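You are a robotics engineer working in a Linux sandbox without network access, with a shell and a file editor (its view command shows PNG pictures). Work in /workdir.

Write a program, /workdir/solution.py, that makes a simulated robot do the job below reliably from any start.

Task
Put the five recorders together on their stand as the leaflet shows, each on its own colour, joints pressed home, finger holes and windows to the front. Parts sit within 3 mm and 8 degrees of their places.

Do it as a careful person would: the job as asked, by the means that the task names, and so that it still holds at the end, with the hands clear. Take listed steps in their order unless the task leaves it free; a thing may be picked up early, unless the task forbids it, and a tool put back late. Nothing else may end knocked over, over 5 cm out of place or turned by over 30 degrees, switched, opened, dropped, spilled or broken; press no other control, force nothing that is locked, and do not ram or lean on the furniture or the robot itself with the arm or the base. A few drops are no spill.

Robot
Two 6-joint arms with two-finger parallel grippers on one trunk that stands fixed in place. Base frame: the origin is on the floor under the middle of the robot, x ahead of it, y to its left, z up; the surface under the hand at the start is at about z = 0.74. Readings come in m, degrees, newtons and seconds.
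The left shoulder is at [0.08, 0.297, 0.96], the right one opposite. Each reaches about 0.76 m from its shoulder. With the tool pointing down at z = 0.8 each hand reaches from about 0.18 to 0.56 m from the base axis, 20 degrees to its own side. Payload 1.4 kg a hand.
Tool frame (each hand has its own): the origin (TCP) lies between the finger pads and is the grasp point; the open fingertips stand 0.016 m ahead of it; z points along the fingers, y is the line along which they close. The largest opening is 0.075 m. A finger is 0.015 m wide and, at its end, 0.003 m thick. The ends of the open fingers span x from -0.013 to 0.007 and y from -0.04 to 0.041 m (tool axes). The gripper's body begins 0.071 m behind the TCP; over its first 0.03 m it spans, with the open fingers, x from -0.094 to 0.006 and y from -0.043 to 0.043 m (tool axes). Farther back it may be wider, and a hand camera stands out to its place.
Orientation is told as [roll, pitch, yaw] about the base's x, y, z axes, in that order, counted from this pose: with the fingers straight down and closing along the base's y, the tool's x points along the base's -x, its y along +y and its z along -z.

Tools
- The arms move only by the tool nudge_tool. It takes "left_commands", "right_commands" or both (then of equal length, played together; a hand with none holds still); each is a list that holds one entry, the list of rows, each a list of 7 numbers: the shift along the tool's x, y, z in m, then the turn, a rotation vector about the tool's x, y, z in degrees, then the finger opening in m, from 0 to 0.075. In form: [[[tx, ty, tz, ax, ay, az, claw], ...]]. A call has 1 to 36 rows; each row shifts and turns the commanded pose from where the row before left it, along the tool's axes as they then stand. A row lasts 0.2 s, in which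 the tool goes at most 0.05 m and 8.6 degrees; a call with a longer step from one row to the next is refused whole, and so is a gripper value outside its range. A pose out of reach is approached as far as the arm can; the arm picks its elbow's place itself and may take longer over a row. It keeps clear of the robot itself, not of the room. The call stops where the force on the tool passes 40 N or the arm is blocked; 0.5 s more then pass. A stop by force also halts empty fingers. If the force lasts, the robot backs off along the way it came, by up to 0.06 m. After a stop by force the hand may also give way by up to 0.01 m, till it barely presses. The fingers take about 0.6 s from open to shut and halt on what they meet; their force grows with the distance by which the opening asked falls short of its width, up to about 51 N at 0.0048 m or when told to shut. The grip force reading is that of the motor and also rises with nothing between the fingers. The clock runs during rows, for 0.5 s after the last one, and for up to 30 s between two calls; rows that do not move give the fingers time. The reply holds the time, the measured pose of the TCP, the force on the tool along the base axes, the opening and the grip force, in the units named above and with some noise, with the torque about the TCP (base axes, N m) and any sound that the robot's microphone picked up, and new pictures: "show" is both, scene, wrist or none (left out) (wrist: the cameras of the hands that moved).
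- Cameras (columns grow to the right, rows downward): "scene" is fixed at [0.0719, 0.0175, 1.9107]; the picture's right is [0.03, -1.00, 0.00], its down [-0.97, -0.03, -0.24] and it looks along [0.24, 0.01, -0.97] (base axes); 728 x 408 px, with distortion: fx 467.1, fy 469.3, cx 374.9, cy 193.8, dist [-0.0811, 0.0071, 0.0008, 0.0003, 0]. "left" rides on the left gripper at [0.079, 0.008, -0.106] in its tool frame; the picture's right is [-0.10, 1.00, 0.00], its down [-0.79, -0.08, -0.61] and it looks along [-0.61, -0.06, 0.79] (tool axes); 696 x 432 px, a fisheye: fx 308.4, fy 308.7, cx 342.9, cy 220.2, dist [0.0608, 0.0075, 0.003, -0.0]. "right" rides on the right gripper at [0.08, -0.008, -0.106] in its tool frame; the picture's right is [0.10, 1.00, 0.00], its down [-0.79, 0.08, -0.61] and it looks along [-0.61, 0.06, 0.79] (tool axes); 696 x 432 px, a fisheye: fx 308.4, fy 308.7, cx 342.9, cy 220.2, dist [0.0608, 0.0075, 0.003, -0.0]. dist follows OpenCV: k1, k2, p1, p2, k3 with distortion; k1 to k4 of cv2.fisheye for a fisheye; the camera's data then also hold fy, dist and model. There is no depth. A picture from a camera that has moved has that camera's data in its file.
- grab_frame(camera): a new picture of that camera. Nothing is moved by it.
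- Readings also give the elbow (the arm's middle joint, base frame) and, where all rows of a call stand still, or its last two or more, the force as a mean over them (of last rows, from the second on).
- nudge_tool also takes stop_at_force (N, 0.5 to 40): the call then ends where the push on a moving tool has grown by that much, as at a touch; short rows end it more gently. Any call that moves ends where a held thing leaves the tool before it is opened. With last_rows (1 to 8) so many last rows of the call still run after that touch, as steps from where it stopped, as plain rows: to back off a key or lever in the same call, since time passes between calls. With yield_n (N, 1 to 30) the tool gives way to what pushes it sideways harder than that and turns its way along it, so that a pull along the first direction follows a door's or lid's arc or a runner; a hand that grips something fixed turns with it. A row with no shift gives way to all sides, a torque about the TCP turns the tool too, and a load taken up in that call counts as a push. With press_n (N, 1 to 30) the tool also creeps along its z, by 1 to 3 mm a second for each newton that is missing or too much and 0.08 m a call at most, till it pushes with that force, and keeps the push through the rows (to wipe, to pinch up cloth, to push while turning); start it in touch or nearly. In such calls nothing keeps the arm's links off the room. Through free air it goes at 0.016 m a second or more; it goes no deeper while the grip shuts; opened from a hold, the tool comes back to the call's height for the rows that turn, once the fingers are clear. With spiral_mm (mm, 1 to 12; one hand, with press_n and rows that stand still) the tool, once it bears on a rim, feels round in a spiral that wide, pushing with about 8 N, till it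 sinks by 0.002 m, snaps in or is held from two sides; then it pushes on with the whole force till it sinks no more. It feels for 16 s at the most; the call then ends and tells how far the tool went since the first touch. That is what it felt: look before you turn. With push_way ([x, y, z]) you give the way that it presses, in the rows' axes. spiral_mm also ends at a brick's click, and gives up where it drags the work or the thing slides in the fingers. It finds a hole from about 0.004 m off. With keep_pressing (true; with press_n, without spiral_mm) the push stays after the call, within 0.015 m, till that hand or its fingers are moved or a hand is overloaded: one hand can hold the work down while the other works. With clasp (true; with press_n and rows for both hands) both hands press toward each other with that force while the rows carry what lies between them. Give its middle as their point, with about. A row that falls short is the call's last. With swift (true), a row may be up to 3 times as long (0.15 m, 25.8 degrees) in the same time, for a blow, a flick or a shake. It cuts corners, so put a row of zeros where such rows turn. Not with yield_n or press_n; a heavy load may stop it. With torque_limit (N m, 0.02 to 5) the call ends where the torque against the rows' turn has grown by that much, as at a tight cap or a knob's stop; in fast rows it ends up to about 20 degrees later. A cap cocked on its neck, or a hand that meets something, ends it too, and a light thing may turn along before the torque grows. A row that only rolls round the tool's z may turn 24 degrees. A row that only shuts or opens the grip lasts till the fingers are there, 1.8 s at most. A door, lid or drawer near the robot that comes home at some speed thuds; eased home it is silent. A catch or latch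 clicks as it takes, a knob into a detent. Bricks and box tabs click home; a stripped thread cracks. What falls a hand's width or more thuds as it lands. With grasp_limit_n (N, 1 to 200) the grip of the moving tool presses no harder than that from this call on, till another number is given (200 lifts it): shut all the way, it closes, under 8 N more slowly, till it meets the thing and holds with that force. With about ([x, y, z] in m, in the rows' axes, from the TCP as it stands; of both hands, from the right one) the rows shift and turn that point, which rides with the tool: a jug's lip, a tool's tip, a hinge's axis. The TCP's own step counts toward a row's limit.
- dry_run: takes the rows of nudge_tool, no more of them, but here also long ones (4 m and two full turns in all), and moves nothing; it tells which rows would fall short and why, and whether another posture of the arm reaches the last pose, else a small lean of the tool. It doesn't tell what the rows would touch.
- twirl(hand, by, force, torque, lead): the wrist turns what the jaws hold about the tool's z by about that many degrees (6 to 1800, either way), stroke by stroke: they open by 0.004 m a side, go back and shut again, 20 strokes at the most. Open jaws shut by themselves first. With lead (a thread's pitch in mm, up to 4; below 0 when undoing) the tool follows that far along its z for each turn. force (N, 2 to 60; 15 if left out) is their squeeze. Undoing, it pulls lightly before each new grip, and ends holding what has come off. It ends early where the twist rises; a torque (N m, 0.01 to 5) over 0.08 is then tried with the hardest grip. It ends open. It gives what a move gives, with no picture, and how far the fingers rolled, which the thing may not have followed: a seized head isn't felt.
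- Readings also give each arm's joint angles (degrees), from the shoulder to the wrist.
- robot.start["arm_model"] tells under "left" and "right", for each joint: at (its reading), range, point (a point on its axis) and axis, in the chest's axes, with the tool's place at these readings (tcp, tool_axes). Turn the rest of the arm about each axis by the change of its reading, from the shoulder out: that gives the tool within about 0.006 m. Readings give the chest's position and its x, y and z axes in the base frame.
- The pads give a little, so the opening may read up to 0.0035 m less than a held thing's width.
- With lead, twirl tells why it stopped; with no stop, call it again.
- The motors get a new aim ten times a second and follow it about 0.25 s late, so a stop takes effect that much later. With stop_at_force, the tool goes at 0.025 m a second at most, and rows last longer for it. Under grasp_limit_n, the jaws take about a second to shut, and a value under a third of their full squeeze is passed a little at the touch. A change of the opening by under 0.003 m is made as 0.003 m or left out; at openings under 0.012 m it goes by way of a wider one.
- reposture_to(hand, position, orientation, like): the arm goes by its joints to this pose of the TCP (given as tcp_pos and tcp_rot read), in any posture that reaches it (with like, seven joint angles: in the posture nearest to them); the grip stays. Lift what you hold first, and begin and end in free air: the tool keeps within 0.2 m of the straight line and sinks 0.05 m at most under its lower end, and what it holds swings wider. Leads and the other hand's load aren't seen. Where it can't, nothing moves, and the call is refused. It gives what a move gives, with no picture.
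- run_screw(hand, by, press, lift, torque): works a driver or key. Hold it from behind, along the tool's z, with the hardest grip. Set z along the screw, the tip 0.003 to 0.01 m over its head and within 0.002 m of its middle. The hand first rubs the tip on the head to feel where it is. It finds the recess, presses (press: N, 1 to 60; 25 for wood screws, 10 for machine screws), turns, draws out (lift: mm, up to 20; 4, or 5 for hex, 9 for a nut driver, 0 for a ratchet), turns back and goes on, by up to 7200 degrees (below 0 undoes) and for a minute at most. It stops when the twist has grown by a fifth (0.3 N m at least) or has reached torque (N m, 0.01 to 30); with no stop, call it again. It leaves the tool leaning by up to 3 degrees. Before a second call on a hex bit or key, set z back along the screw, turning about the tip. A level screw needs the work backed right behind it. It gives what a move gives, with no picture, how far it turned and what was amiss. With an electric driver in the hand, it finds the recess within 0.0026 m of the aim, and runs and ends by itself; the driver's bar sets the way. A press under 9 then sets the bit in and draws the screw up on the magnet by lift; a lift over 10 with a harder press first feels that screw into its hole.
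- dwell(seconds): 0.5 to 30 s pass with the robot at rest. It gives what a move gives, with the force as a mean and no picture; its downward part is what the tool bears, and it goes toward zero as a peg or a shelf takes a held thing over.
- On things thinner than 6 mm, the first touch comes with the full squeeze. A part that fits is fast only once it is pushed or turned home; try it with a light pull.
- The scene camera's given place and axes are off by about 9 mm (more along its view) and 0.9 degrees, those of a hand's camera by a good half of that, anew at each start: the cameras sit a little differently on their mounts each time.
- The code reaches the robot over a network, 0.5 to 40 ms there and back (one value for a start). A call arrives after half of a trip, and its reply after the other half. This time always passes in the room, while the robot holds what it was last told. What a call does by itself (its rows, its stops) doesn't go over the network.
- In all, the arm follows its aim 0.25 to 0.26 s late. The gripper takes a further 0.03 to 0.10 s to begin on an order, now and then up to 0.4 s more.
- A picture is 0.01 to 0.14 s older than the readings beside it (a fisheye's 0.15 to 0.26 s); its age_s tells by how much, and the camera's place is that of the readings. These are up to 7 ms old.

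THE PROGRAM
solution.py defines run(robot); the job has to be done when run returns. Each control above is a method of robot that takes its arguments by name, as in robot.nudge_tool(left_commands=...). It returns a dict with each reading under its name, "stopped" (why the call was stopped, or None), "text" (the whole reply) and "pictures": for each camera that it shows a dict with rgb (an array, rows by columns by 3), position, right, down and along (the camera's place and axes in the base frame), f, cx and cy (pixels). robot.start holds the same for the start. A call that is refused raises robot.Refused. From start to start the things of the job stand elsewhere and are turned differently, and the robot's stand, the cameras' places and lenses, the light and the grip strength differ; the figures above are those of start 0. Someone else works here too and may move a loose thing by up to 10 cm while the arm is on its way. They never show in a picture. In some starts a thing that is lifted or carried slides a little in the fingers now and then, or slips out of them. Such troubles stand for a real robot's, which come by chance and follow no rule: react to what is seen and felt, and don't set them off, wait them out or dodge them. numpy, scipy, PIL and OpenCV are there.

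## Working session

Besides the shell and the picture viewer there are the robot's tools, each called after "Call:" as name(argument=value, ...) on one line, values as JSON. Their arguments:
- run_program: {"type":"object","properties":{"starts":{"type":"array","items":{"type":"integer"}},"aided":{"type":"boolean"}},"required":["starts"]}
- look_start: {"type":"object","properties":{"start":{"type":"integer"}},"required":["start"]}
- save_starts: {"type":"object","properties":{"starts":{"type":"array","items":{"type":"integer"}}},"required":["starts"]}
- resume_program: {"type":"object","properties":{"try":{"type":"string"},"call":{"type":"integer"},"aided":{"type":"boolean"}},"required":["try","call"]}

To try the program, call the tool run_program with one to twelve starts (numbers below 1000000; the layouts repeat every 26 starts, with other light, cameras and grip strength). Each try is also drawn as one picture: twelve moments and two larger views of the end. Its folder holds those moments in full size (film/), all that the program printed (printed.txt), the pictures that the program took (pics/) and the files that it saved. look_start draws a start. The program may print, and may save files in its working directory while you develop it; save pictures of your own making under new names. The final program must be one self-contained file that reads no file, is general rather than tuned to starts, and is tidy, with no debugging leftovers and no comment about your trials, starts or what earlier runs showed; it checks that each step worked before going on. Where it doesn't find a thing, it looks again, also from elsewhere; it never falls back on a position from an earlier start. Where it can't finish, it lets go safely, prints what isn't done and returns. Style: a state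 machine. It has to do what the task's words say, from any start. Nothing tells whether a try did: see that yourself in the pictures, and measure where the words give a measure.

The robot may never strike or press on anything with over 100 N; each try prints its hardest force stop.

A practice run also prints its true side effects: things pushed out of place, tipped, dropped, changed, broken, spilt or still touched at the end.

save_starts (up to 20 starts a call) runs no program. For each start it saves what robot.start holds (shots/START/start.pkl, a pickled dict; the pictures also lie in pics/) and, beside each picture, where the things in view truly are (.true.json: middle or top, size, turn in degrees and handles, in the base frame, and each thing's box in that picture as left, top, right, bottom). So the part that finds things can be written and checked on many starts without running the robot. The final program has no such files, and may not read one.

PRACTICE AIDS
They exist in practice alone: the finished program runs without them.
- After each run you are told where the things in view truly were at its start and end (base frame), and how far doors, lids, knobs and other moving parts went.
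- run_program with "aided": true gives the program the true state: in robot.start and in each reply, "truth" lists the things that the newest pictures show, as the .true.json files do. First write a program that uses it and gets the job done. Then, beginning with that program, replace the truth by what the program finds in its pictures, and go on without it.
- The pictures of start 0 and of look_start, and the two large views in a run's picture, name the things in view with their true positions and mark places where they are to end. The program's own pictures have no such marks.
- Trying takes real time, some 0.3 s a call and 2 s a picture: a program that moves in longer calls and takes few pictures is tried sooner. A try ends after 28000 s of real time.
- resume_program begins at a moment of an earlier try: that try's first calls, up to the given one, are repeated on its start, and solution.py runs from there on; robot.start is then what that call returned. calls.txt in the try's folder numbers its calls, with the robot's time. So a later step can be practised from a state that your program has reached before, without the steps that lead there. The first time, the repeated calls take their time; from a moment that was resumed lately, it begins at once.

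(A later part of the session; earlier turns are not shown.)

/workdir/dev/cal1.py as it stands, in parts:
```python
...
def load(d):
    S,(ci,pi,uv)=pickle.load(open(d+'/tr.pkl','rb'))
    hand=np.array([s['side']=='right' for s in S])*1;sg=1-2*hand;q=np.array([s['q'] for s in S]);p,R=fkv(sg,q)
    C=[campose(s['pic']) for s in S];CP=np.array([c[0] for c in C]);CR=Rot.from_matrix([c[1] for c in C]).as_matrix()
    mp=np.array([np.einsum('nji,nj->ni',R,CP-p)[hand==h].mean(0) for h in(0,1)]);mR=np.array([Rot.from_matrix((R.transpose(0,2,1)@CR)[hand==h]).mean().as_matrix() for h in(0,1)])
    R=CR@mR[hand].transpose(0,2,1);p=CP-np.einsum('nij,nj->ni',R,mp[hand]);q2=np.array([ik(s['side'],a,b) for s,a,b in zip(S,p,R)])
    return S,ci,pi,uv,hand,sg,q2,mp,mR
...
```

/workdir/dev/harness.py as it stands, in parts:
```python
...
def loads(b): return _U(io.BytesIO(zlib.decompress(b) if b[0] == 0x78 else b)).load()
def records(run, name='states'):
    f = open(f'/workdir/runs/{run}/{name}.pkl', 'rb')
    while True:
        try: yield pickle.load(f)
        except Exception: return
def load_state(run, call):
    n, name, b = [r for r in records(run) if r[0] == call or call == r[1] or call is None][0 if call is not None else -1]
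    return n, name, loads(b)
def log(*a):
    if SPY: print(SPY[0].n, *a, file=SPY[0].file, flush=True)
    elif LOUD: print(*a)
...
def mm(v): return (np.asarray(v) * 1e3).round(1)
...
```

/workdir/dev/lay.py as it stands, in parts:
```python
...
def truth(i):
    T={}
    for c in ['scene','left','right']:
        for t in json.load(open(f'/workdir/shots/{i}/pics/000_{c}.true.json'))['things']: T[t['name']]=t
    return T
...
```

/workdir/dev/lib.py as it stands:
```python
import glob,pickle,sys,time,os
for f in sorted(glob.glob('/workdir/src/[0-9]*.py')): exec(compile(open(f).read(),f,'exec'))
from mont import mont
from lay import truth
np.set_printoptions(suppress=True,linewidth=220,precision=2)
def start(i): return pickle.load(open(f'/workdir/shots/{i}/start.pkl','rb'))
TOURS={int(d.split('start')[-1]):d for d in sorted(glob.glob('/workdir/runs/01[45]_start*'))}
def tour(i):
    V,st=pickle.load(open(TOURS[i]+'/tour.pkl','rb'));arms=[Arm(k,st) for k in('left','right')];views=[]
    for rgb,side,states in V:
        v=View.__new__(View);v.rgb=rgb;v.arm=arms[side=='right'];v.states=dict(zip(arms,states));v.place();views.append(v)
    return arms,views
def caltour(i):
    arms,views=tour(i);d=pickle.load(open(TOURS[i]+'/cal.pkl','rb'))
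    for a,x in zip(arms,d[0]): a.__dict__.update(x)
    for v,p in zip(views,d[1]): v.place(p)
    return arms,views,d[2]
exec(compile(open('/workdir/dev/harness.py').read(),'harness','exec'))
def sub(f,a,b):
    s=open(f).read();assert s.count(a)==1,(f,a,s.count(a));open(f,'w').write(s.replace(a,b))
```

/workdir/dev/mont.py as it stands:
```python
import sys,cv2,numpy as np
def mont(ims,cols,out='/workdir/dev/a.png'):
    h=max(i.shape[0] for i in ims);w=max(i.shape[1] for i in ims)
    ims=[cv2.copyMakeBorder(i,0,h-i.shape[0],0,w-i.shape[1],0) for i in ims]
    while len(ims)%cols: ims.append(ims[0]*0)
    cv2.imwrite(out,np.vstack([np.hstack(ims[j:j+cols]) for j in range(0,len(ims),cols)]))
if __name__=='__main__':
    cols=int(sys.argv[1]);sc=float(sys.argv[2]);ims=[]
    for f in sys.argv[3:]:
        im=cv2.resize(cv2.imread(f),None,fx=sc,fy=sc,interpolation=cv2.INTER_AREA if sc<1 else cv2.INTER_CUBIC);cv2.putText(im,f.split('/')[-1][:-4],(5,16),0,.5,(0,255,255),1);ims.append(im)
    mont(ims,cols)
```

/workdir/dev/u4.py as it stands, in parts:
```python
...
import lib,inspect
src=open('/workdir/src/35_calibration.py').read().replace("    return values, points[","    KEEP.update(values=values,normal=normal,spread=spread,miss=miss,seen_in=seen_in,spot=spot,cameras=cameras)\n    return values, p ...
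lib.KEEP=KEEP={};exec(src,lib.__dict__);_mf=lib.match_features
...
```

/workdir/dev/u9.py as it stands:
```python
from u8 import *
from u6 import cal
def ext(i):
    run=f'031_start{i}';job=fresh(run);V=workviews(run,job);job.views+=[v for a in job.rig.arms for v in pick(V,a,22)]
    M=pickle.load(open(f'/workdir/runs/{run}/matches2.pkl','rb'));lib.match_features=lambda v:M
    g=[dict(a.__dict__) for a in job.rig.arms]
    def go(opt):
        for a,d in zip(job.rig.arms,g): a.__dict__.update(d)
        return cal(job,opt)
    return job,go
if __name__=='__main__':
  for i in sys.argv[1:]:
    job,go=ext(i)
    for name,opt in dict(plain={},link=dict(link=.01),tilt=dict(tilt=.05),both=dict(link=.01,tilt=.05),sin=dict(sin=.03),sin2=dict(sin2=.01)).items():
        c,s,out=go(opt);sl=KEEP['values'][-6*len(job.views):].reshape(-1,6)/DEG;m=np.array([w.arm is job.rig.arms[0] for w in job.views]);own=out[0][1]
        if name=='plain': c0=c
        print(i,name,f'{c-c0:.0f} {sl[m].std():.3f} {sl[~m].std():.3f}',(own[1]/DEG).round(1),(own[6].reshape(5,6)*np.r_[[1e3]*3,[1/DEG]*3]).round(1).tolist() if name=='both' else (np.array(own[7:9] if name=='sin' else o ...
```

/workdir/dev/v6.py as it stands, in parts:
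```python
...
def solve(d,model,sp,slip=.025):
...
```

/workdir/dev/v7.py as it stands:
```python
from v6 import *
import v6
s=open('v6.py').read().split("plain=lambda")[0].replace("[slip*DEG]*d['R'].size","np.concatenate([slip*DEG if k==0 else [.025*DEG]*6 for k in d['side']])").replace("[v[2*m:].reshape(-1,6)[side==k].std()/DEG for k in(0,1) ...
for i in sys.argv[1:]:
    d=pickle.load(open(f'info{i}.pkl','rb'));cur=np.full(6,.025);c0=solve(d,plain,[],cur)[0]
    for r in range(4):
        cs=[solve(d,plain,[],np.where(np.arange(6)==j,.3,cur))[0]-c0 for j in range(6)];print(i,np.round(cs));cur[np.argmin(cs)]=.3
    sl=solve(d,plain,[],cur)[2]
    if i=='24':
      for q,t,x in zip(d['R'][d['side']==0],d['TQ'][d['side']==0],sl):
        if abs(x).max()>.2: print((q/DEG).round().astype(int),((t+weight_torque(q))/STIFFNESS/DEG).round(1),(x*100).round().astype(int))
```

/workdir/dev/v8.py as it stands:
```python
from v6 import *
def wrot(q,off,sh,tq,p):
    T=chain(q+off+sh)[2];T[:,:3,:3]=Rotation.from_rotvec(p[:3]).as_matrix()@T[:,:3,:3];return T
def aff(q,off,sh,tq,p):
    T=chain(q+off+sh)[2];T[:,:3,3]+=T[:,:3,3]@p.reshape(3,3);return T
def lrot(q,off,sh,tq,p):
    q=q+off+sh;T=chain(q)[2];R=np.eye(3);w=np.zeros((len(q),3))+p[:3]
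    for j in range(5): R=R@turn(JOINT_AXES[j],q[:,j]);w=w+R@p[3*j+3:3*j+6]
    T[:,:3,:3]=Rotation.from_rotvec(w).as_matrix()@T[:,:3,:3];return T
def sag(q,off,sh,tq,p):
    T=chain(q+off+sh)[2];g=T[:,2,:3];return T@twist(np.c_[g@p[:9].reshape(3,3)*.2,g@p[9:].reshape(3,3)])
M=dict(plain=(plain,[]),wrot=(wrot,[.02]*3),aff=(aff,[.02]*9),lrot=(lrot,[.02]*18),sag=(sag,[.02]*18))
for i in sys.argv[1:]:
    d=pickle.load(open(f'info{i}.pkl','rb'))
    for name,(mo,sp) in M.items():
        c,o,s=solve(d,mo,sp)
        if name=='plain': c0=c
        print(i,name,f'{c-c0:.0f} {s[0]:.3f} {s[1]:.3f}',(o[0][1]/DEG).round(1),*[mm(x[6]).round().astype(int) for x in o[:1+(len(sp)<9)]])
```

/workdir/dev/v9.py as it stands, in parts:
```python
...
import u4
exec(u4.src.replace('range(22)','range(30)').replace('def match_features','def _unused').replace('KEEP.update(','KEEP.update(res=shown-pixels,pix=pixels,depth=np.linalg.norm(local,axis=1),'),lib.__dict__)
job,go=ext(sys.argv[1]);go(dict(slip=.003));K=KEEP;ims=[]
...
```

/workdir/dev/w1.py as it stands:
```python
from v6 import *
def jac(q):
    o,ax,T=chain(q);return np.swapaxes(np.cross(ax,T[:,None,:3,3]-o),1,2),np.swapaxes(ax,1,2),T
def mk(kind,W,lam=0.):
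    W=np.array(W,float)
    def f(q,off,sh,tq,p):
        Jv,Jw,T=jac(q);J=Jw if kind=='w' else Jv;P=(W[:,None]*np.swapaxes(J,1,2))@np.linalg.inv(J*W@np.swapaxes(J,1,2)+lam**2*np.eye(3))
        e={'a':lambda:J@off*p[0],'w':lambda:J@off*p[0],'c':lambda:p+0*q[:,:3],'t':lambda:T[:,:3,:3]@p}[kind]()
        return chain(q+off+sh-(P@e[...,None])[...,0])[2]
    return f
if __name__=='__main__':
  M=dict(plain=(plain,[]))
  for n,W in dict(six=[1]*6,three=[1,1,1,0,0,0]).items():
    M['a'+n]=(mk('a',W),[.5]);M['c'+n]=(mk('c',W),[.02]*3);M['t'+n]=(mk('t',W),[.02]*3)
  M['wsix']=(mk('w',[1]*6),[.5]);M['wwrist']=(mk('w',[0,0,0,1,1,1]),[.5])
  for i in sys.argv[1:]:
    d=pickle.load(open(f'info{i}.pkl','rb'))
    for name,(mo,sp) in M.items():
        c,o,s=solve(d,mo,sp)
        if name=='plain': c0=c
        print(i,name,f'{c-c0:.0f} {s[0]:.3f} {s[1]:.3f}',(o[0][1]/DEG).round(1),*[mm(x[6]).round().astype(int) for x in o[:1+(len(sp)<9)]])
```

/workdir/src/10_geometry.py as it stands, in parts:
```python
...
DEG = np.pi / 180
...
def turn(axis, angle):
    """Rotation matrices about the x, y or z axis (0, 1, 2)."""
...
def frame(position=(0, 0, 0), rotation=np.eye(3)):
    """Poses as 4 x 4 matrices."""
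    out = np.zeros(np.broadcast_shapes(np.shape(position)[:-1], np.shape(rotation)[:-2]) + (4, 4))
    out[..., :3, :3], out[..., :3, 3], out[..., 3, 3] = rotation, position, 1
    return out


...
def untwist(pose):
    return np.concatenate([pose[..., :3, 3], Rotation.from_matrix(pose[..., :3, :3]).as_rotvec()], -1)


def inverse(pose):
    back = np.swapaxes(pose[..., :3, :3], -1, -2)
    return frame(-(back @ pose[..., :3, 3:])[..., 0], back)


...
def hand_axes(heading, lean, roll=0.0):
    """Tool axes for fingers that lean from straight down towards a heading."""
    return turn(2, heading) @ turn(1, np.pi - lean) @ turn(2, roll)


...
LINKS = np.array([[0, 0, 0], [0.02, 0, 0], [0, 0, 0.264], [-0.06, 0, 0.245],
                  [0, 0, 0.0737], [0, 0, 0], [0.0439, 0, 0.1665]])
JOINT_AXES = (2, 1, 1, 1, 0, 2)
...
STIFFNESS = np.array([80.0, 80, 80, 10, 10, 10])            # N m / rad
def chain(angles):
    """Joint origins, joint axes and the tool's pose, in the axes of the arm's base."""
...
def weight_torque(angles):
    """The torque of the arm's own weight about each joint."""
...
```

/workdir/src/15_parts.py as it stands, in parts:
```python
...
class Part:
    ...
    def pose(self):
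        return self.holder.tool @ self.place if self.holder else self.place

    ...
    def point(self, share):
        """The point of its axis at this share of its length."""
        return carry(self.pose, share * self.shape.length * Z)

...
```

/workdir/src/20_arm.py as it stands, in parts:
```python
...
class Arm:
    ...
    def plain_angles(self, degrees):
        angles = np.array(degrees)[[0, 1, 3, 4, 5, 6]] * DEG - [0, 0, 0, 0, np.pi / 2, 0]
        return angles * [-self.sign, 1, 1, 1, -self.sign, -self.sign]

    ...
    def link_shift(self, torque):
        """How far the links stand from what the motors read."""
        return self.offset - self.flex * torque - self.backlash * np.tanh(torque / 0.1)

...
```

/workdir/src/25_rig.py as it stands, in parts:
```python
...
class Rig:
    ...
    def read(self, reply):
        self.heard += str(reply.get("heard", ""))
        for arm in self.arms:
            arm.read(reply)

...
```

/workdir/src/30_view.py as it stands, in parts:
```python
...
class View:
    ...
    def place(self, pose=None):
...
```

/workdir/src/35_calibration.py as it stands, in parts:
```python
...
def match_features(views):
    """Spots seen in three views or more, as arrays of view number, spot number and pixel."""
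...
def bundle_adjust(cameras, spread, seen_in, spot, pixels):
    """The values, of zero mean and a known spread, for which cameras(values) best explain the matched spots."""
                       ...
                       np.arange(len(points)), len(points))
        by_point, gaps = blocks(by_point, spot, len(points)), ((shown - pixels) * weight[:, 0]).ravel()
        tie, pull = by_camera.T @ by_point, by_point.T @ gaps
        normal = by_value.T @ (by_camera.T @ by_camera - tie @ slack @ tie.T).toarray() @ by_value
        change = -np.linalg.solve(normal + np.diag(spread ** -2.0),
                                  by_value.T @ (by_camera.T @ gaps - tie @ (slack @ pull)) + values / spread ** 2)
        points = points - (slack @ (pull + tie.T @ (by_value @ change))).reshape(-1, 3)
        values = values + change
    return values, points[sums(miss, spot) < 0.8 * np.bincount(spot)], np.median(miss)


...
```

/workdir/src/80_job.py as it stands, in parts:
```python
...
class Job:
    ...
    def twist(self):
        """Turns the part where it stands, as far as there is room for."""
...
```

```bash
cd /workdir/dev; grep -h "^def \|lambda q" v7.py v8.py w[1-9].py | cut -c1-150 | head -30; cat > a1.py <<'E'
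from v6 import *
def jv(q,dq):
    o,ax,T=chain(q);return (np.cross(ax,T[:,None,:3,3]-o)*dq[...,None]).sum(1),(ax*dq[...,None]).sum(1)
def capP(q,off,sh,tq,p):
    dq=off+sh;n=np.linalg.norm(jv(q,dq)[0],axis=1)+1e-4;return chain(q+dq*(1+p[0]*np.log(n/n.mean()))[:,None])[2]
def capR(q,off,sh,tq,p):
    dq=off+sh;n=np.linalg.norm(jv(q,dq)[1],axis=1)+1e-4;return chain(q+dq*(1+p[0]*np.log(n/n.mean()))[:,None])[2]
def lin(q,off,sh,tq,p):
    dq=off+sh;v,w=jv(q,dq);T=chain(q)[2];A=chain(q+dq)[2];B=frame(T[:,:3,3]+v,Rotation.from_rotvec(w).as_matrix()@T[:,:3,:3]);u=untwist(inverse(A)@B);return A@twist(u*np.repeat(p,3))
for i in sys.argv[1:]:
    d=pickle.load(open(f'info{i}.pkl','rb'))
    for name,(mo,sp) in dict(plain=(plain,[]),capP=(capP,[.5]),capR=(capR,[.5]),lin=(lin,[1.,1.])).items():
        c,o,s=solve(d,mo,sp)
        if name=='plain': c0=c
        print(i,name,f'{c-c0:.0f} {s[0]:.3f} {s[1]:.3f}',(o[0][1]/DEG).round(1),*[x[6] for x in o])
E
timeout 500 python a1.py 16 24 7
```

```text
def wrot(q,off,sh,tq,p):
def aff(q,off,sh,tq,p):
def lrot(q,off,sh,tq,p):
def sag(q,off,sh,tq,p):
def jac(q):
def mk(kind,W,lam=0.):
        c,_,s=solve(d,lambda q,off,sh,tq,p:chain(q+off+sh+p[:6]*np.sin(N*q)+p[6:]*np.cos(N*q))[2],[.004]*12);o.append(f'{N}:{c-c0:.0f}/{s[0]:.3f}')
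def mk(fe):
F=dict(lead=lambda q,l,g,t,o:l/DEG,tlead=lambda q,l,g,t,o:np.tanh(l/DEG/.2),tg=lambda q,l,g,t,o:np.tanh(g/.1),sharp=lambda q,l,g,t,o:np.tanh(t/.02),so
 gtrue=lambda q,l,g,t,o:(weight_torque(q+o)-g)/.05,g2=lambda q,l,g,t,o:(g/[1,8,5,1,1,.3])**2,lead2=lambda q,l,g,t,o:(l/DEG)**2)
def cap(kind,c,W=None,lam=0.):
def lin(q,off,sh,tq,p):
def linsys(d):
def ml(sysm,d,Kfun):
16 plain 0 0.055 0.040 [-0.9 -0.2 -0.3  6.2 -0.1 -1.4] [] []
16 capP -18 0.054 0.039 [-1.  -0.2 -0.3  6.2 -0.1 -0.9] [0.] [0.]
16 capR 86 0.054 0.040 [ 0.9 -0.1 -0.2  6.3 -0.1  0.1] [0.5] [-0.]
16 lin -30 0.054 0.038 [-2.  -0.3 -0.2  6.2 -0.1 -1.5] [0.5 0.2] [1.  0.1]
24 plain 0 0.064 0.020 [ 0.8 -0.4  0.1  5.  -1.8 -0.8] [] []
24 capP 9 0.063 0.020 [-0.8 -0.3  0.1  5.  -1.8  1.7] [0.1] [0.]
24 capR 425 0.063 0.020 [ 1.2 -0.4  0.1  5.1 -1.7 -1.1] [0.1] [0.]
24 lin -45 0.063 0.020 [ 1.9 -0.3  0.1  5.1 -1.7  0.5] [-0.2  1.2] [0.9 0.2]
7 plain 0 0.032 0.026 [0.9 0.5 0.1 4.5 0.3 2.7] [] []
7 capP 7 0.032 0.026 [0.7 0.5 0.2 4.5 0.3 3.6] [0.1] [0.]
7 capR 1310 0.031 0.025 [2.4 0.4 0.2 4.5 0.3 1.8] [0.] [0.]
7 lin -94 0.030 0.023 [0.2 0.4 0.2 4.5 0.4 1.9] [0.6 1.4] [0.8 1. ]
```

```bash
cd /workdir/dev; cat ../src/30_view.py | sed -n 28,80p; cat > a2.py <<'E'
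# extra views of a run in the BA with loose slips: pose errors against the model
from lib import *
run=sys.argv[1]
n,_,job=load_state(run,'survey'); arms=job.rig.arms; views=list(job.views); nt=len(views); ns=[]
last=[]
for n,st,b,T in records(run,'looks'):
    if st in('approach','locate','inspect') :
        j,vs=loads(b)
        for v in vs:
            if v.arm.side!='left': continue
            q=v.states[v.arm][0]
            if any(np.abs(q-l).max()<3*DEG for l in last): continue
            last.append(q); v.states={a:v.states[o] for a,o in zip(arms,j.rig.arms)}; v.arm=arms[0]; v.place(); views.append(v); ns.append(n)
print(len(views))
P0=np.array([v.pose for v in views]); L=np.array([v.arm.lens for v in views])
def cams(x): return P0@twist(x.reshape(-1,6)),L
sp=np.r_[np.tile([.0001]*3+[.0002]*3,nt),np.tile([.01]*3+[.03]*3,len(views)-nt)]
m=match_features(views); x,pts,miss=bundle_adjust(cams,sp,*m); print(miss)
P=cams(x)[0]; a=arms[0]; out=[]
for i,v in enumerate(views):
    if v.arm is not a: continue
    q,tq=v.states[a][:2]; qm=q+a.link_shift(tq); qt=a.solve(P[i]@inverse(a.mount))
    out.append((ns[i-nt] if i>=nt else 0,(m[0]==i).sum(),q,tq,qm,qt,P[i],a.pose(qm)@a.mount))
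pickle.dump((out,a.base,a.mount,a.offset),open(f'a2_{run}.pkl','wb'))
for n,c,q,tq,qm,qt,Pt,Pm in out:
    if n and c>40: print(n,c,(qm/DEG).round().astype(int),(tq/STIFFNESS/DEG+weight_torque(q)/STIFFNESS/DEG).round(1),((qt-qm)/DEG).round(1),mm((Pt-Pm)[:3,3]))
E
timeout 570 python a2.py 038_start50
```

```text
def over_plate(eye, points):
    """Whether the lines from an eye to points on the table pass clear of the robot's base plate."""
    front, side, top = PLATE.pose[:3, 3] + PLATE.half
    share = (front - eye[..., :1]) / np.maximum((points - eye)[..., :1], 1e-6)
    _, y, z = np.moveaxis(eye + share * (points - eye), -1, 0)
    return (share[..., 0] < 0) | (np.abs(y) > side) | (z > top + 0.003)


class View:
    """A hand camera's picture, with where the camera was and what the robot itself hid from it."""

    def __init__(self, rgb, arm, arms):
        self.rgb, self.arm = rgb, arm
        self.black = np.percentile(cv2.blur(rgb, (5, 5))[::4, ::4], 3, axis=(0, 1))
        self.states = {each: (each.reading, each.torque, each.width) for each in arms}
        self.place()

    def place(self, pose=None):
        angles = {arm: reading + arm.link_shift(torque) for arm, (reading, torque, _) in self.states.items()}
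        self.tools = {arm: arm.pose(angles[arm]) for arm in angles}
        self.pose = self.tools[self.arm] @ self.arm.mount if pose is None else pose
        self.eye, self.lens = self.pose[:3, 3], self.arm.lens
        self.free = np.zeros(self.rgb.shape[:2], np.float32)      # how far each pixel sees past the robot
        cv2.circle(self.free, self.lens[2:4].astype(int).tolist(), int(1.1 * self.lens[0]), 9.0, -1)
        rim = turn(2, np.arange(8) * np.pi / 4)[..., 0]
        covers = []
        for arm, (_, _, width) in self.states.items():
            middles = carry(inverse(self.pose), arm.balls(angles[arm], width))
            across = unit(np.cross(middles, X))
            edges = middles[:, None] + (ARM_RADII + 0.0015)[:, None, None] * (
                rim[:, :1] * across[:, None] + rim[:, 1:2] * np.cross(unit(middles), across)[:, None])
            ahead = (unit(middles)[:, 2] > 0.1) & ((ARM_GROUPS < 4) | (arm is not self.arm))
            for group in np.unique(ARM_GROUPS[ahead]):
                own = ahead & (ARM_GROUPS == group)
                hull = cv2.convexHull(fisheye(edges[own], self.lens).round().astype(np.int32).reshape(-1, 2))
                covers.append((np.linalg.norm(middles[own], axis=1).min() - 0.01, hull))
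        for depth, hull in sorted(covers, key=lambda cover: -cover[0]):
            cv2.fillConvexPoly(self.free, hull, float(depth))
        self.free[:3] = self.free[-3:] = self.free[:, :3] = self.free[:, -3:] = 0

    def pixels(self, points):
        return fisheye((points - self.eye) @ self.pose[:3, :3], self.lens)

    def sees(self, points, pixels=None):
        pixels = self.pixels(points) if pixels is None else pixels
        clear = sample(self.free, pixels.round()) > np.linalg.norm(points - self.eye, axis=-1)
        return clear if self.eye[0] > PLATE.half[0] else clear & over_plate(self.eye, points)

    def colours(self, pixels):
        """Colours at these pixels, without the camera's cast."""
        return sample(self.rgb, pixels) * self.arm.gains
74
0.23644001281738541
72 209 [-28  17 152 -40 -32 -68] [-0.5  0.8  0.9 -1.  -0.8 -0.7] [ 0.3 -1.4  0.8  0.2  0.2  0.5] [-2.4  3.1  2.9]
114 70 [-21  28 109  10  52  34] [-0.3  1.6  0.9 -1.2  1.4  0.9] [-0.4 -0.7  0.1  0.6 -0.4 -0.5] [-2.9 -1.5  3.9]
116 84 [-24  44  69  55  28  63] [-0.5  1.5 -0.8  0.6 -1.   0.6] [ 0.  -0.3  0.6 -0.   0.1  0.3] [-1.3  1.  -0.5]
180 101 [-12  34 101  15 -35 -45] [-0.3  1.4  0.3 -1.  -0.7 -0.6] [ 0.2 -0.4  0.4 -0.2  0.1  0.3] [-0.8  1.6  1.2]
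390 81 [  1  20 100  77  38  90] [-0.4  1.1  0.6  0.9  0.9  0.8] [ 0.   0.4 -1.7  2.2 -0.5  0.6] [1.9 1.2 6.2]
425 46 [ 19  55  78  64  30 -56] [-0.5  1.4 -0.8  0.7  1.1  0.5] [  0.4  -2.6  12.9 -17.6   3.1  -0.6] [-23.2  -5.7 -33.3]
440 130 [27 53 94 33 65  2] [-0.5  1.5 -1.3 -0.4  1.1 -0.3] [-0.1 -0.6  1.  -1.4  0.2 -0.7] [-0.7 -1.8 -0.1]
442 131 [ 12  26 105  50  40  89] [-0.5 -1.9  0.8 -1.   0.8  0.8] [-0.2 -0.1  0.6 -0.5 -0.1 -0. ] [-0.8 -1.4 -1.9]
505 122 [  7  73  41  72  33 -79] [-0.4  1.8 -1.3  1.   1.  -0.7] [ 1.1 -5.1 11.  -5.7 -0.   0.3] [-13.1   7.7  -3. ]
507 122 [  9  66  56  57  35 -77] [ 0.5 -2.7  1.2 -1.3  1.   0.5] [ 0.5 -2.1  5.2 -3.1  0.   0.1] [-8.3  2.8 -4. ]
509 133 [  7  77  32  77  34 -80] [-0.5  2.  -1.4  1.  -0.6 -0.6] [ 1.3 -7.2 15.2 -7.5 -0.2  0.3] [-14.7   9.4  -2.8]
519 127 [  7  65  59  54  36 -80] [-0.6 -2.5  0.9 -1.1  0.8  0.8] [ 0.5 -2.   4.7 -2.7 -0.2 -0.1] [-7.4  2.7 -3.3]
545 96 [ 26  12 151 -25  -4  -6] [ 0.2  1.   0.6 -1.1  0.6  0.6] [-0.2 -1.6  0.6  0.9 -0.1  0.2] [-2.7 -1.3  3.8]
561 78 [-20 -19 150   4 -24  -7] [-0.5 -0.8  0.7 -1.3 -0.9 -0.8] [-0.4 -0.1 -0.   0.1 -0.3 -0.4] [-0.6 -1.3 -0. ]
619 136 [ 17  25 154 -20  49 -36] [-0.5  1.1  0.5 -1.2  0.9 -0.8] [-0.2 -1.2  0.9 -0.4 -0.  -0.4] [-2.1 -1.6  2.4]
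652 133 [  0  29 139 -45  36 -61] [-0.6  1.   0.8 -1.1  0.9 -0.6] [ 0.1 -1.   0.6  0.1  0.2  0.2] [-2.   0.8  2.7]
655 113 [-23  13 154 -49   9 -87] [-0.4  0.9  0.9 -1.3 -0.5 -0.6] [ 0.5 -1.3  0.6  0.5  0.5  0.4] [-2.1  3.4  2.8]
689 118 [  6  72  36  76  24 -82] [-0.5  1.9 -1.3  0.8 -0.9 -0.6] [ 1.1 -6.  12.2 -5.8 -0.4 -0.1] [-12.4   7.9  -2.2]
691 110 [  5  57  65  51  19 -82] [-0.5 -2.5  1.  -1.2 -0.8  0.4] [ 0.1 -0.9  1.6  0.2 -0.8 -0.6] [-2.7  0.1 -0.5]
693 116 [ -1  36 134 -45  20  92] [ 0.6  1.2 -0.9 -1.1 -0.6  0.7] [-0.1 -1.2  0.6  0.9 -0.   0.2] [-2.  -0.8  4. ]
696 217 [-18  43  50  55 -12  74] [-0.4  1.5 -1.2  0.9 -1.   0.5] [ 0.2 -1.3  2.4 -0.7 -0.1 -0.3] [-4.9  3.3 -1.1]
699 57 [ 25  36 125  24  56 -84] [-0.5  0.9  0.8 -1.4  1.1 -0.8] [ 1.1  4.5  0.  -4.5  2.2  3.1] [ -9.1   5.7 -18.7]
702 149 [  -8   11  140  -34   -7 -103] [-0.6  1.   0.9 -1.1 -1.1 -0.8] [ 0.6 -0.8  0.5  0.   0.6  0.5] [-2.6  3.2  2. ]
721 115 [  7  76  36  75  34 -80] [-0.   2.3 -2.3  1.5 -1.  -0.7] [ 1.2 -5.9 12.7 -6.3 -0.   0.4] [-13.5   8.6  -2.8]
```

```bash
cd /workdir/dev; cat > a3.py <<'E'
from lib import *
run=sys.argv[1]
n,_,job=load_state(run,'select'); a=job.rig.arms[0]; E=[]
for n,name,rep,T,k in records(run,'calls'):
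    q=a.plain_angles(rep['left_joint angles']); t=chain(q)[2]
    R=Rotation.from_euler('xyz',rep['left_tcp_rot'],degrees=True).as_matrix()@hand_axes(0.,0.)
    e=rep['left_tcp_pos']-a.shoulder-t[:3,3]; r=Rotation.from_matrix(R@t[:3,:3].T).as_rotvec()/DEG
    el=np.array(rep['left_elbow'])-a.shoulder-chain(q)[0][2]
    E.append(np.linalg.norm(e))
    if n in (505,507,509,519,689,691,696,72,114,545) or (np.linalg.norm(e)>.003 and n<100): print(n,(q/DEG).round(1),mm(e),r,mm(el),((a.aim*0)).sum())
print(np.percentile(E,[50,90,99,100])*1e3)
E
python a3.py 038_start50
```

```text
72 [-28.6  17.3 152.2 -45.9 -30.8 -67.7] [-0.3 -0.4 -0.2] [ 0.1  0.  -0. ] [-0.6  0.1  0.2] 0.0
114 [-21.9  28.2 109.5   3.5  54.1  35. ] [0.7 0.2 0.2] [ 0.  -0.1  0.1] [-0.3  0.1  0.2] 0.0
505 [  6.5  72.9  41.   67.   35.7 -78.8] [-0.2  0.4 -0.5] [-0.1  0.1  0. ] [ 0.4  0.2 -0.6] 0.0
507 [  9.   65.5  56.5  51.1  37.6 -75.8] [ 0.  -0.3  0.1] [-0.  -0.1 -0.1] [ 0.1  0.2 -0.4] 0.0
509 [  6.3  76.7  32.5  71.5  35.9 -79.4] [-0.2  0.2 -0.4] [-0.  0. -0.] [-0.1 -0.5  0.4] 0.0
519 [  6.2  64.1  59.   48.1  38.1 -79. ] [0.1 0.6 0.3] [-0.  -0.1  0.1] [-0.2  0.2 -0.2] 0.0
545 [ 26.   11.5 151.2 -31.5  -1.8  -5.5] [0.2 0.1 0. ] [ 0.1  0.  -0.1] [-0.3  0.2  0.3] 0.0
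689 [  5.1  71.7  36.7  70.2  25.9 -81.7] [ 0.2  0.1 -0.4] [-0.  0. -0.] [0.3 0.  0.2] 0.0
691 [  4.5  56.6  65.   45.4  21.  -81.1] [ 0.1 -0.   0.2] [-0.  -0.  -0.1] [ 0.5  0.1 -0.4] 0.0
696 [-18.9  42.7  50.6  49.5 -10.3  75.1] [0.1 0.3 0.2] [-0.1 -0.   0.1] [-0.3  0.6  0.1] 0.0
[0.4 0.7 0.9 1.1]
```

```bash
cd /workdir/dev; cat v5.py | cut -c1-260; sed -n 1,25p w2.py | cut -c1-260
```

```text
# free camera poses (weak slips) -> store poses + information matrix for quick model tests
from u9 import *
import u4
exec(u4.src.replace('range(22)','range(40)').replace('def match_features','def _unused').replace('KEEP.update(','KEEP.update(Hc=(by_camera.T @ by_camera - tie @ slack @ tie.T).toarray(),gc=by_camera.T @ gaps - tie @ (slack @ pull),P=poses,L=lenses,'),lib.__dic
for i in sys.argv[1:]:
    job,go=ext(i);go(dict(slip=.15));K=KEEP;a0=load_state(f'031_start{i}','calibrate')[2].rig.arms
    side=np.array([job.rig.arms.index(v.arm) for v in job.views]);R,TQ=(np.array([v.states[v.arm][k] for v in job.views]) for k in(0,1))
    pickle.dump(dict(H=K['Hc'],g=K['gc'],P=K['P'],L=K['L'],side=side,R=R,TQ=TQ,mount=[a.mount for a in a0],lens=[a.lens for a in a0]),open(f'info{i}.pkl','wb'))
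from v6 import *
for i in sys.argv[1:]:
    d=pickle.load(open(f'info{i}.pkl','rb'));c0=solve(d,plain,[])[0];o=[]
    for N in (1,2,3,4,5,6,7,8,9,10,12,14,20):
        c,_,s=solve(d,lambda q,off,sh,tq,p:chain(q+off+sh+p[:6]*np.sin(N*q)+p[6:]*np.cos(N*q))[2],[.004]*12);o.append(f'{N}:{c-c0:.0f}/{s[0]:.3f}')
    print(i,*o)
```

```bash
cd /workdir/dev; cat > a4.py <<'E'
# tour + extra views of a run -> info pickle (free camera poses)
import lib
from lib import *
KEEP={}
src=open('/workdir/src/35_calibration.py').read().replace('range(22)','range(30)').replace("    return values, points[","    KEEP.update(H=(by_camera.T @ by_camera - tie @ slack @ tie.T).toarray(),g=by_camera.T @ gaps - tie @ (slack @ pull),P=poses,L=lenses,miss=miss)\n    return values, points[")
exec(src)
run=sys.argv[1]
n,_,job=load_state(run,'survey'); arms=job.rig.arms; views=list(job.views); nt=len(views); ns=[0]*nt;last=[]
for n,st,b,T in records(run,'looks'):
    if st!='calibrate':
        j,vs=loads(b)
        for v in vs:
            if v.arm.side!='left' or j.part.holder is v.arm: continue
            q=v.states[v.arm][0]
            if any(np.abs(q-l).max()<3*DEG for l in last): continue
            last.append(q); v.states={a:v.states[o] for a,o in zip(arms,j.rig.arms)}; v.arm=arms[0]; v.place(); views.append(v); ns.append(n)
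for rnd in range(2):
    P0=np.array([v.pose for v in views]); L=np.array([v.arm.lens for v in views])
    def cams(x): return P0@twist(x.reshape(-1,6)),L
    sp=np.r_[np.tile([.002]*3+[.004]*3,nt),np.tile([.01]*3+[.02]*3,len(views)-nt)]
    m=match_features(views); x,pts,miss=bundle_adjust(cams,sp,*m)
    good=np.bincount(m[0],KEEP['miss']<.7,len(views)); print(len(views),miss,good[nt:].astype(int))
    if rnd==0: ns=[n for n,g in zip(ns,good) if g>45 or not n]; views=[v for i,(v,g) in enumerate(zip(views,good)) if g>45 or i<nt]
a0=load_state(run,'calibrate')[2].rig.arms
side=np.array([arms.index(v.arm) for v in views]);R,TQ=(np.array([v.states[v.arm][k] for v in views]) for k in(0,1))
pickle.dump(dict(KEEP,side=side,R=R,TQ=TQ,ns=ns,mount=[a.mount for a in a0],lens=[a.lens for a in a0]),open(f'infoX{run[-2:]}.pkl','wb'))
E
(timeout 570 python a4.py 038_start50 &  timeout 570 python a4.py 038_start42; wait); grep -h -A3 "^def wrot\|^def aff\|^def lrot\|^def sag" v7.py v8.py w1.py | cut -c1-220
```

```text
86 0.21790302228767663 [  0 157  88   9  43 109   0  90 117  53 131 120  73  65  22  30  21  23  40 103  50  60  71 194 201 115   0 124 119 111 174   0 154  39 119 107  80 106   0  77   0 131 150 145]
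72 0.21820366885246276 [158  91 113  91 115  56 134 116  64  49 104  51  63  69 190 203 121 123 107 112 173 155 116 103  90 114  72 131 140 149]
98 0.2364581618196423 [ 13  25 103 191 101  65  65 157  86   0   0  89 143  12  16 114  65  86  97  42  66  49  45  27  22  22   0  62   0 153  40 146  96  96 229 104 115 116 113  88   0  59  14  16   0  97   0 101  94 108  92  90 129  47 108  99]
79 0.2378201088571922 [ 98 199 101  57  57 149  83 100 139 109  63  74  96  69  29  55 148 142  95  96 223  96 117 111 120  86  55  94 106  86 115  92  92 124  47 123  98]
def wrot(q,off,sh,tq,p):
    T=chain(q+off+sh)[2];T[:,:3,:3]=Rotation.from_rotvec(p[:3]).as_matrix()@T[:,:3,:3];return T
def aff(q,off,sh,tq,p):
    T=chain(q+off+sh)[2];T[:,:3,3]+=T[:,:3,3]@p.reshape(3,3);return T
def lrot(q,off,sh,tq,p):
    q=q+off+sh;T=chain(q)[2];R=np.eye(3);w=np.zeros((len(q),3))+p[:3]
    for j in range(5): R=R@turn(JOINT_AXES[j],q[:,j]);w=w+R@p[3*j+3:3*j+6]
    T[:,:3,:3]=Rotation.from_rotvec(w).as_matrix()@T[:,:3,:3];return T
def sag(q,off,sh,tq,p):
    T=chain(q+off+sh)[2];g=T[:,2,:3];return T@twist(np.c_[g@p[:9].reshape(3,3)*.2,g@p[9:].reshape(3,3)])
M=dict(plain=(plain,[]),wrot=(wrot,[.02]*3),aff=(aff,[.02]*9),lrot=(lrot,[.02]*18),sag=(sag,[.02]*18))
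for i in sys.argv[1:]:
```

```bash
cd /workdir/dev; cat > a5.py <<'E'
from v6 import *
def gch(q,L,W):
    R,p=np.eye(3),np.zeros((len(q),3))
    for j,ax in enumerate(JOINT_AXES):
        p=p+R@(LINKS[j]+L[j]);R=R@Rotation.from_rotvec(W[j]).as_matrix()@turn(ax,q[:,j])
    return frame(p+R@LINKS[6],R)
def links(q,off,sh,tq,p): return gch(q+off+sh,p.reshape(6,3),np.zeros((6,3)))
def tilts(q,off,sh,tq,p): return gch(q+off+sh,np.zeros((6,3)),p.reshape(6,3))
def both(q,off,sh,tq,p): return gch(q+off+sh,p[:18].reshape(6,3),p[18:].reshape(6,3))
def harm(q,off,sh,tq,p): return chain(q+off+sh+p[:6]*np.sin(q)+p[6:]*np.cos(q))[2]
def free(q,off,sh,tq,p):
    T=chain(q+off+sh)[2];T[:,:3,3]=chain(q+off+sh+p)[2][:,:3,3];return T
def sing(q,off,sh,tq,p):
    u=1/np.sin(q[:,2]-13.8*DEG);return chain(q+off+sh+np.outer(u-1,p[:6])+np.outer(u*np.cos(q[:,2]-13.8*DEG),p[6:]))[2]
MM=dict(plain=(plain,[]),links=(links,[.01]*18),tilts=(tilts,[.02]*18),harm=(harm,[.02]*12),free=(free,[.05]*6),couple=(couple,[.01]*36),tcouple=(tcouple,[.003]*36),sing=(sing,[.02]*12))
if __name__=='__main__':
  for i in sys.argv[1:]:
    d=pickle.load(open(f'info{i}.pkl','rb'))
    for name,(mo,sp) in MM.items():
        c,o,s=solve(d,mo,sp,.05)
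        if name=='plain': c0=c
        print(i,name,f'{c-c0:.0f} {s[0]:.3f} {s[1]:.3f}',(o[0][1]/DEG).round(1),(o[0][6]/DEG).round(1) if name in('sing','free') else '',flush=True)
E
export OMP_NUM_THREADS=1; (timeout 570 python a5.py X50 > o1 &  timeout 570 python a5.py X42 > o2; wait); cat o1 o2
```

```text
X50 plain 0 0.156 0.036 [ 1.9  0.4 -1.   5.7 -1.8 -0.8] 
X50 links -2082 0.104 0.029 [ 0.3  0.9  1.   2.9 -1.8 -0.8] 
X50 tilts -632 0.144 0.035 [ 3.6  0.1 -0.7  5.5 -1.4 -0.8] 
X50 harm -1549 0.133 0.038 [ 3.2  0.4 -0.9  5.4 -1.8 -0.8] 
X50 free -117 0.154 0.033 [ 0.5  1.   0.3  3.7 -1.8 -0.9] [ 0.3 -0.5 -1.3  2.1  0.2 -1.8]
X50 couple -3200 0.098 0.027 [-0.2  2.4 -3.8  6.1 -1.7 -0.8] 
X50 tcouple -2122 0.119 0.036 [ 2.6  0.5 -0.2  4.5 -1.7 -0.5] 
X50 sing -3827 0.085 0.024 [ 0.7 -0.9  1.5  3.9 -1.8 -0.7] [ 0.5 -1.9  3.7 -1.3  0.1  0.1  0.1 -1.1  2.1 -1.1 -0.1  0. ]
X42 plain 0 0.076 0.051 [ 0.6 -0.1 -0.3  6.2 -0.1 -1.9] 
X42 links -216 0.067 0.042 [ 0.2  0.2  1.3  4.1 -0.1 -1.8] 
X42 tilts 40 0.075 0.043 [ 0.7 -0.1 -0.3  5.4 -0.1 -1.6] 
X42 harm -96 0.072 0.041 [ 0.5 -0.2  0.1  6.  -0.  -1.9] 
X42 free -24 0.075 0.045 [ 0.7  0.9  0.8  4.  -0.1 -1.9] [ 0.1 -1.  -1.1  2.1  0.2  0.7]
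X42 couple -334 0.055 0.027 [ 0.   0.7 -1.7  6.8 -0.1 -2. ] 
X42 tcouple -124 0.067 0.035 [ 0.4 -0.1 -0.1  5.8 -0.1 -1.9] 
X42 sing -475 0.051 0.042 [ 0.2 -0.6  1.1  5.1 -0.1 -1.8] [ 0.2 -1.   1.7 -0.4 -0.  -0.1  0.  -0.7  1.2 -0.5  0.  -0. ]
```

```bash
cd /workdir/dev; python - <<'E'
from lib import *
np.set_printoptions(precision=1)
for d in sorted(glob.glob('/workdir/runs/03[78]_*')):
    r=os.path.basename(d)
    job=load_state(r,'survey')[2]; j0=load_state(r,'calibrate')[2]
    for a,a0 in zip(job.rig.arms,j0.rig.arms):
        q=a0.reading; e=(chain(q+a.offset)[2]-chain(q)[2])[:3,3]
        if np.linalg.norm(e)>.009: print(r[-2:],a.side[0],'off',a.offset/DEG,'tcp err',mm(e),'base',mm(a.base[:3,3]-a.shoulder),Rotation.from_matrix(a.base[:3,:3]).as_rotvec()/DEG,'mount',mm((a.mount-a0.mount)[:3,3]))
E
```

```text
32 l off [-2.7 -0.4 -0.2 -3.4 -4.1  2.6] tcp err [15.2 -1.9  1.2] base [-3.7 -1.8  1.3] [-0.6  0.  -0.9] mount [-6.1 -0.5 10.9]
32 r off [-1.6 -0.  -0.   3.7  0.6  2.9] tcp err [-17.5  -0.1   4.1] base [ 3.7  1.8 -1.3] [ 0.1 -0.  -0.5] mount [2.4 5.8 3. ]
33 l off [ 0.8  0.4 -0.3  5.   0.3  3. ] tcp err [-16.   13.5   3.4] base [ 0.7  4.4 -2.1] [ 0.6 -0.3  0.3] mount [-0.2  2.1  4.3]
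33 r off [ 0.   0.2  0.1  1.5 -4.7  1.9] tcp err [-14.    6.7   2.5] base [-0.7 -4.4  2.1] [0.2 0.3 0. ] mount [ 0.4  0.8 -3. ]
34 r off [ 0.6  0.4  0.  -2.2  0.5  1.3] tcp err [ 9.1 -1.2 -3.2] base [-1.  -1.3  0.1] [ 0.  -0.3  0.2] mount [ 2.5  2.2 -2.1]
39 l off [ 0.7 -0.2 -0.2  3.7 -1.5  0.7] tcp err [-15.3   5.5   4.6] base [ 1.5 -0.8 -0.6] [-0.   0.3  0.2] mount [ 3.7  0.9 -5.7]
46 r off [-0.7  0.1 -0.5  3.7 -1.1 -1.6] tcp err [-12.2   3.7   4.7] base [ 1.1  2.3 -1. ] [-0.3  0.5 -0.2] mount [-4.2 -2.   9.4]
72 r off [-0.7  0.  -0.5  3.6 -1.1 -1.7] tcp err [-12.4   3.5   4.7] base [ 1.1  2.6 -0.8] [-0.2  0.5 -0.2] mount [-7.6 -2.1 -1. ]
42 l off [ 0.3  0.1 -1.1  6.7 -0.1 -1.9] tcp err [-16.3  15.5   7.8] base [ 0.4  0.9 -1.6] [0.4 0.1 0.1] mount [ 4.7  3.  -1.2]
42 r off [ 0.1  0.4 -0.3  4.2 -1.4 -2.3] tcp err [-10.5  11.1   2.5] base [-0.4 -0.9  1.6] [ 0.2 -0.1  0. ] mount [ 4.7 -1.3 -5.2]
43 r off [ 1.3  0.1 -0.5 -2.5  2.1  1.9] tcp err [11.  -5.5  0.9] base [-1.8 -0.5  0.4] [0.1 0.1 0.4] mount [ 0.6 -4.5  2.8]
45 r off [-0.9  0.  -0.2  2.8  1.5 -1.3] tcp err [-13.3  -4.3   3.7] base [ 1.6  3.  -1.1] [-0.2  0.3 -0.3] mount [-2.8 -1.2  1.5]
50 l off [ 0.4 -0.  -0.6  5.6 -1.9 -0.7] tcp err [-19.3  10.3   7. ] base [ 1.1  1.5 -1.5] [0.3 0.1 0.1] mount [ 8.3  1.  -5.9]
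50 r off [ 0.9  0.4 -0.3  1.5 -0.3  3.6] tcp err [-2.5  9.   0.7] base [-1.1 -1.5  1.5] [ 0.2 -0.1  0.3] mount [ 5.7 -6.1 -5.1]
51 l off [ 0.  -0.5 -0.   1.8 -1.8  1.2] tcp err [-6.2  7.9  3.3] base [ 0.2 -1.4  0.2] [-0.1  0.4  0. ] mount [ 6.5 -5.1  1. ]
53 l off [-0.1 -0.   0.3 -2.   1.5 -5.7] tcp err [  6.5 -10.3  -1.7] base [-0.7  2.7  0.5] [-0.   0.1 -0. ] mount [-6.2 -3.4  6.6]
54 r off [-0.2  0.6 -0.2  3.1  3.5 -0.2] tcp err [  1.5 -16.7  -2.9] base [ 0.8  3.6 -1. ] [-0.  -0.2 -0.1] mount [-2.1  4.1  2.4]
```

```bash
cd /workdir/dev; python - <<'E'
from lib import *
np.set_printoptions(precision=0)
for r in ('038_start50','038_start42','038_start48'):
    job=load_state(r,'select')[2]; T=truth(int(r[-2:])%26)
    T=T if isinstance(T,dict) else {t['name']:t for t in T}
    o=[]
    for p in job.scene.pieces:
        t=T.get(f'{p.colour} recorder {p.kind}') or T.get(str(p))
        if t and p.place is not None: c=np.array(t['centre']); o.append((c[1],f"{(c[:2]*1e3).astype(int)}{mm(p.point(.5)-c).round().astype(int)}"))
    print(r,*[x[1] for x in sorted(o)])
E
grep -A12 "^def jac" w*.py v[78].py | cut -c1-220 | head -30
```

```text
038_start50 [ 423 -570][-4 10  0] [ 573 -420][-7 13  0] [ 428 -412][-7 10  0] [ 502 -390][-8 11  0] [ 571 -355][-8 13  1] [ 500 -324][-9 11  0] [ 569 -290][-10  13   0] [409 -62][-15  11   1] [322 -25][-16   9   0] [385 117][-19  10   1] [316 190][-21   9   0] [584 207][-20  15   0] [468 262][-22  13   0] [587 284][-22  15   0] [428 471][-27  12   1]
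038_start42 [ 363 -652][-18   2  -1] [ 499 -607][-18   2   0] [ 430 -507][-19   1   0] [ 366 -465][-19   2   0] [ 441 -443][-20   2   1] [ 377 -400][-20   2   1] [ 451 -379][-20   3   1] [ 581 -244][-20   4   0] [237 -71][-24   1   0] [350 -37][-23   4   0] [581   9][-23   4   0] [354  96][-24   3   1] [473 171][-24   4   1] [284 253][-27   3   0] [402 358][-27   5   0]
038_start48 [ 560 -469][-4  1  0] [ 549 -341][-6  0  0] [ 485 -298][-6  0  0] [ 559 -277][-5  1  0] [ 495 -233][-6  1  0] [ 569 -213][-6  1  0] [565 -40][-7  0  0] [277  -3][-7  0  0] [550  54][-7  1  0] [341 140][-7 -1  0] [586 271][-7  2  2] [496 302][-8  0  0] [535 407][-8  1  0] [341 446][-9  0  0] [472 535][-9  1  0]
w1.py:def jac(q):
w1.py-    o,ax,T=chain(q);return np.swapaxes(np.cross(ax,T[:,None,:3,3]-o),1,2),np.swapaxes(ax,1,2),T
w1.py-def mk(kind,W,lam=0.):
w1.py-    W=np.array(W,float)
w1.py-    def f(q,off,sh,tq,p):
w1.py-        Jv,Jw,T=jac(q);J=Jw if kind=='w' else Jv;P=(W[:,None]*np.swapaxes(J,1,2))@np.linalg.inv(J*W@np.swapaxes(J,1,2)+lam**2*np.eye(3))
w1.py-        e={'a':lambda:J@off*p[0],'w':lambda:J@off*p[0],'c':lambda:p+0*q[:,:3],'t':lambda:T[:,:3,:3]@p}[kind]()
w1.py-        return chain(q+off+sh-(P@e[...,None])[...,0])[2]
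w1.py-    return f
w1.py-if __name__=='__main__':
w1.py-  M=dict(plain=(plain,[]))
w1.py-  for n,W in dict(six=[1]*6,three=[1,1,1,0,0,0]).items():
w1.py-    M['a'+n]=(mk('a',W),[.5]);M['c'+n]=(mk('c',W),[.02]*3);M['t'+n]=(mk('t',W),[.02]*3)
```

```bash
cd /workdir/dev; cat > a6.py <<'E'
from v6 import *
def J6(q):
    o,ax,T=chain(q);return np.concatenate([np.swapaxes(np.cross(ax,T[:,None,:3,3]-o),1,2),np.swapaxes(ax,1,2)],1)
def comp(q,t,kind,c):
    J=J6(q);e=np.r_[t,0,0,0]
    if kind=='dls': return (np.swapaxes(J,1,2)@np.linalg.solve(J@np.swapaxes(J,1,2)+c**2*np.eye(6),e[:,None]+0*J[:,:,:1]))[...,0]
    d=np.linalg.solve(J,e[:,None]+0*J[:,:,:1])[...,0]
    n=np.abs(d).max(1) if kind=='max' else np.linalg.norm(d,axis=1)
    return d*np.minimum(1,c/(n+1e-9))[:,None]
def mk(kind,c0,at,t0):
    def f(q,off,sh,tq,p):
        t=p[:3]+t0*(len(q)>25);c=c0*np.exp(p[3]);d=comp(q,t,kind,c)
        if at:
            for _ in range(4): d=comp(q+off+sh+d,t,kind,c)
        return frame(-t)@chain(q+off+sh+d)[2]
    return f
if __name__=='__main__':
  for i in sys.argv[1:]:
    d=pickle.load(open(f'info{i}.pkl','rb'));c0=solve(d,plain,[],.05)[0]
    for kind,cc in (('max',.13),('norm',.17),('dls',.03)):
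      for at in (0,1):
        c,o,s=solve(d,mk(kind,cc,at,np.array([.02,-.008,0])),[.015]*3+[.5],.05)
        print(i,kind,at,f'{c-c0:.0f} {s[0]:.3f} {s[1]:.3f}',(o[0][1]/DEG).round(1),mm(o[0][6][:3]+[.02,-.008,0]),cc*np.exp(o[0][6][3]).round(2),mm(o[1][6][:3]),flush=True)
E
export OMP_NUM_THREADS=1; (timeout 570 python a6.py X50 > o1 2>&1 &  timeout 570 python a6.py X42 > o2 2>&1; wait); cat o1 o2
```

```text
X50 max 0 -4694 0.076 0.025 [ 0.9  0.1  0.2  4.7 -1.9 -0.7] [20.3 -6.4 -3. ] 0.14300000000000002 [ 0.2 -2.1  7. ]
X50 max 1 -4282 0.082 0.025 [ 1.3 -0.2  0.2  4.7 -1.9 -0.7] [17.3 -5.9 -5.5] 0.1248 [3.5 4.8 2.1]
X50 norm 0 -4613 0.077 0.025 [ 0.9  0.1  0.2  4.7 -1.9 -0.7] [20.  -6.3 -2.3] 0.1768 [-0.2 -1.4  7.9]
X50 norm 1 -4452 0.080 0.025 [ 1.2 -0.1  0.3  4.7 -1.8 -0.7] [17.5 -5.8 -3.7] 0.1615 [5.  6.9 0.9]
X50 dls 0 -2964 0.118 0.026 [ 0.9  0.2 -0.1  5.1 -1.9 -0.7] [25.6 -5.9 -0.4] 0.0225 [ 3.  -2.8 -1.3]
X50 dls 1 -2448 0.124 0.025 [ 3.6 -0.5  0.2  5.1 -1.9 -0.6] [21.8 -0.2 -1.9] 0.0471 [ 3.8 -6.6 -4. ]
X42 max 0 24462 0.049 0.049 [ 0.4  0.1  0.1  5.7 -0.1 -1.8] [18.8 -2.5 -3.7] 0.11960000000000001 [  7.3  -1.1 -23.4]
X42 max 1 -838 0.054 0.043 [ 0.6 -0.3  0.3  5.7 -0.1 -1.8] [14.6 -0.7 -3.9] 0.08320000000000001 [8.2 1.4 4.8]
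X42 norm 0 2701756 0.048 0.044 [ 0.5  0.1  0.2  5.7 -0.1 -1.8] [18.5 -2.9 -1.4] 0.1632 [ 6.3 -0.6 58.1]
X42 norm 1 -828 0.052 0.043 [ 0.5 -0.2  0.3  5.7 -0.1 -1.8] [15.4 -1.3 -2.4] 0.1275 [8.1 2.3 4.1]
X42 dls 0 -540 0.064 0.035 [ 0.2  0.   0.2  5.9 -0.1 -1.8] [25.9 -2.3  1.4] 0.0273 [19.8  1.3  6. ]
X42 dls 1 -59 0.070 0.051 [ 0.5 -0.5  0.2  6.  -0.1 -1.8] [11.6 -1.3  3.3] 0.0576 [-0.4  0.  10.8]
```

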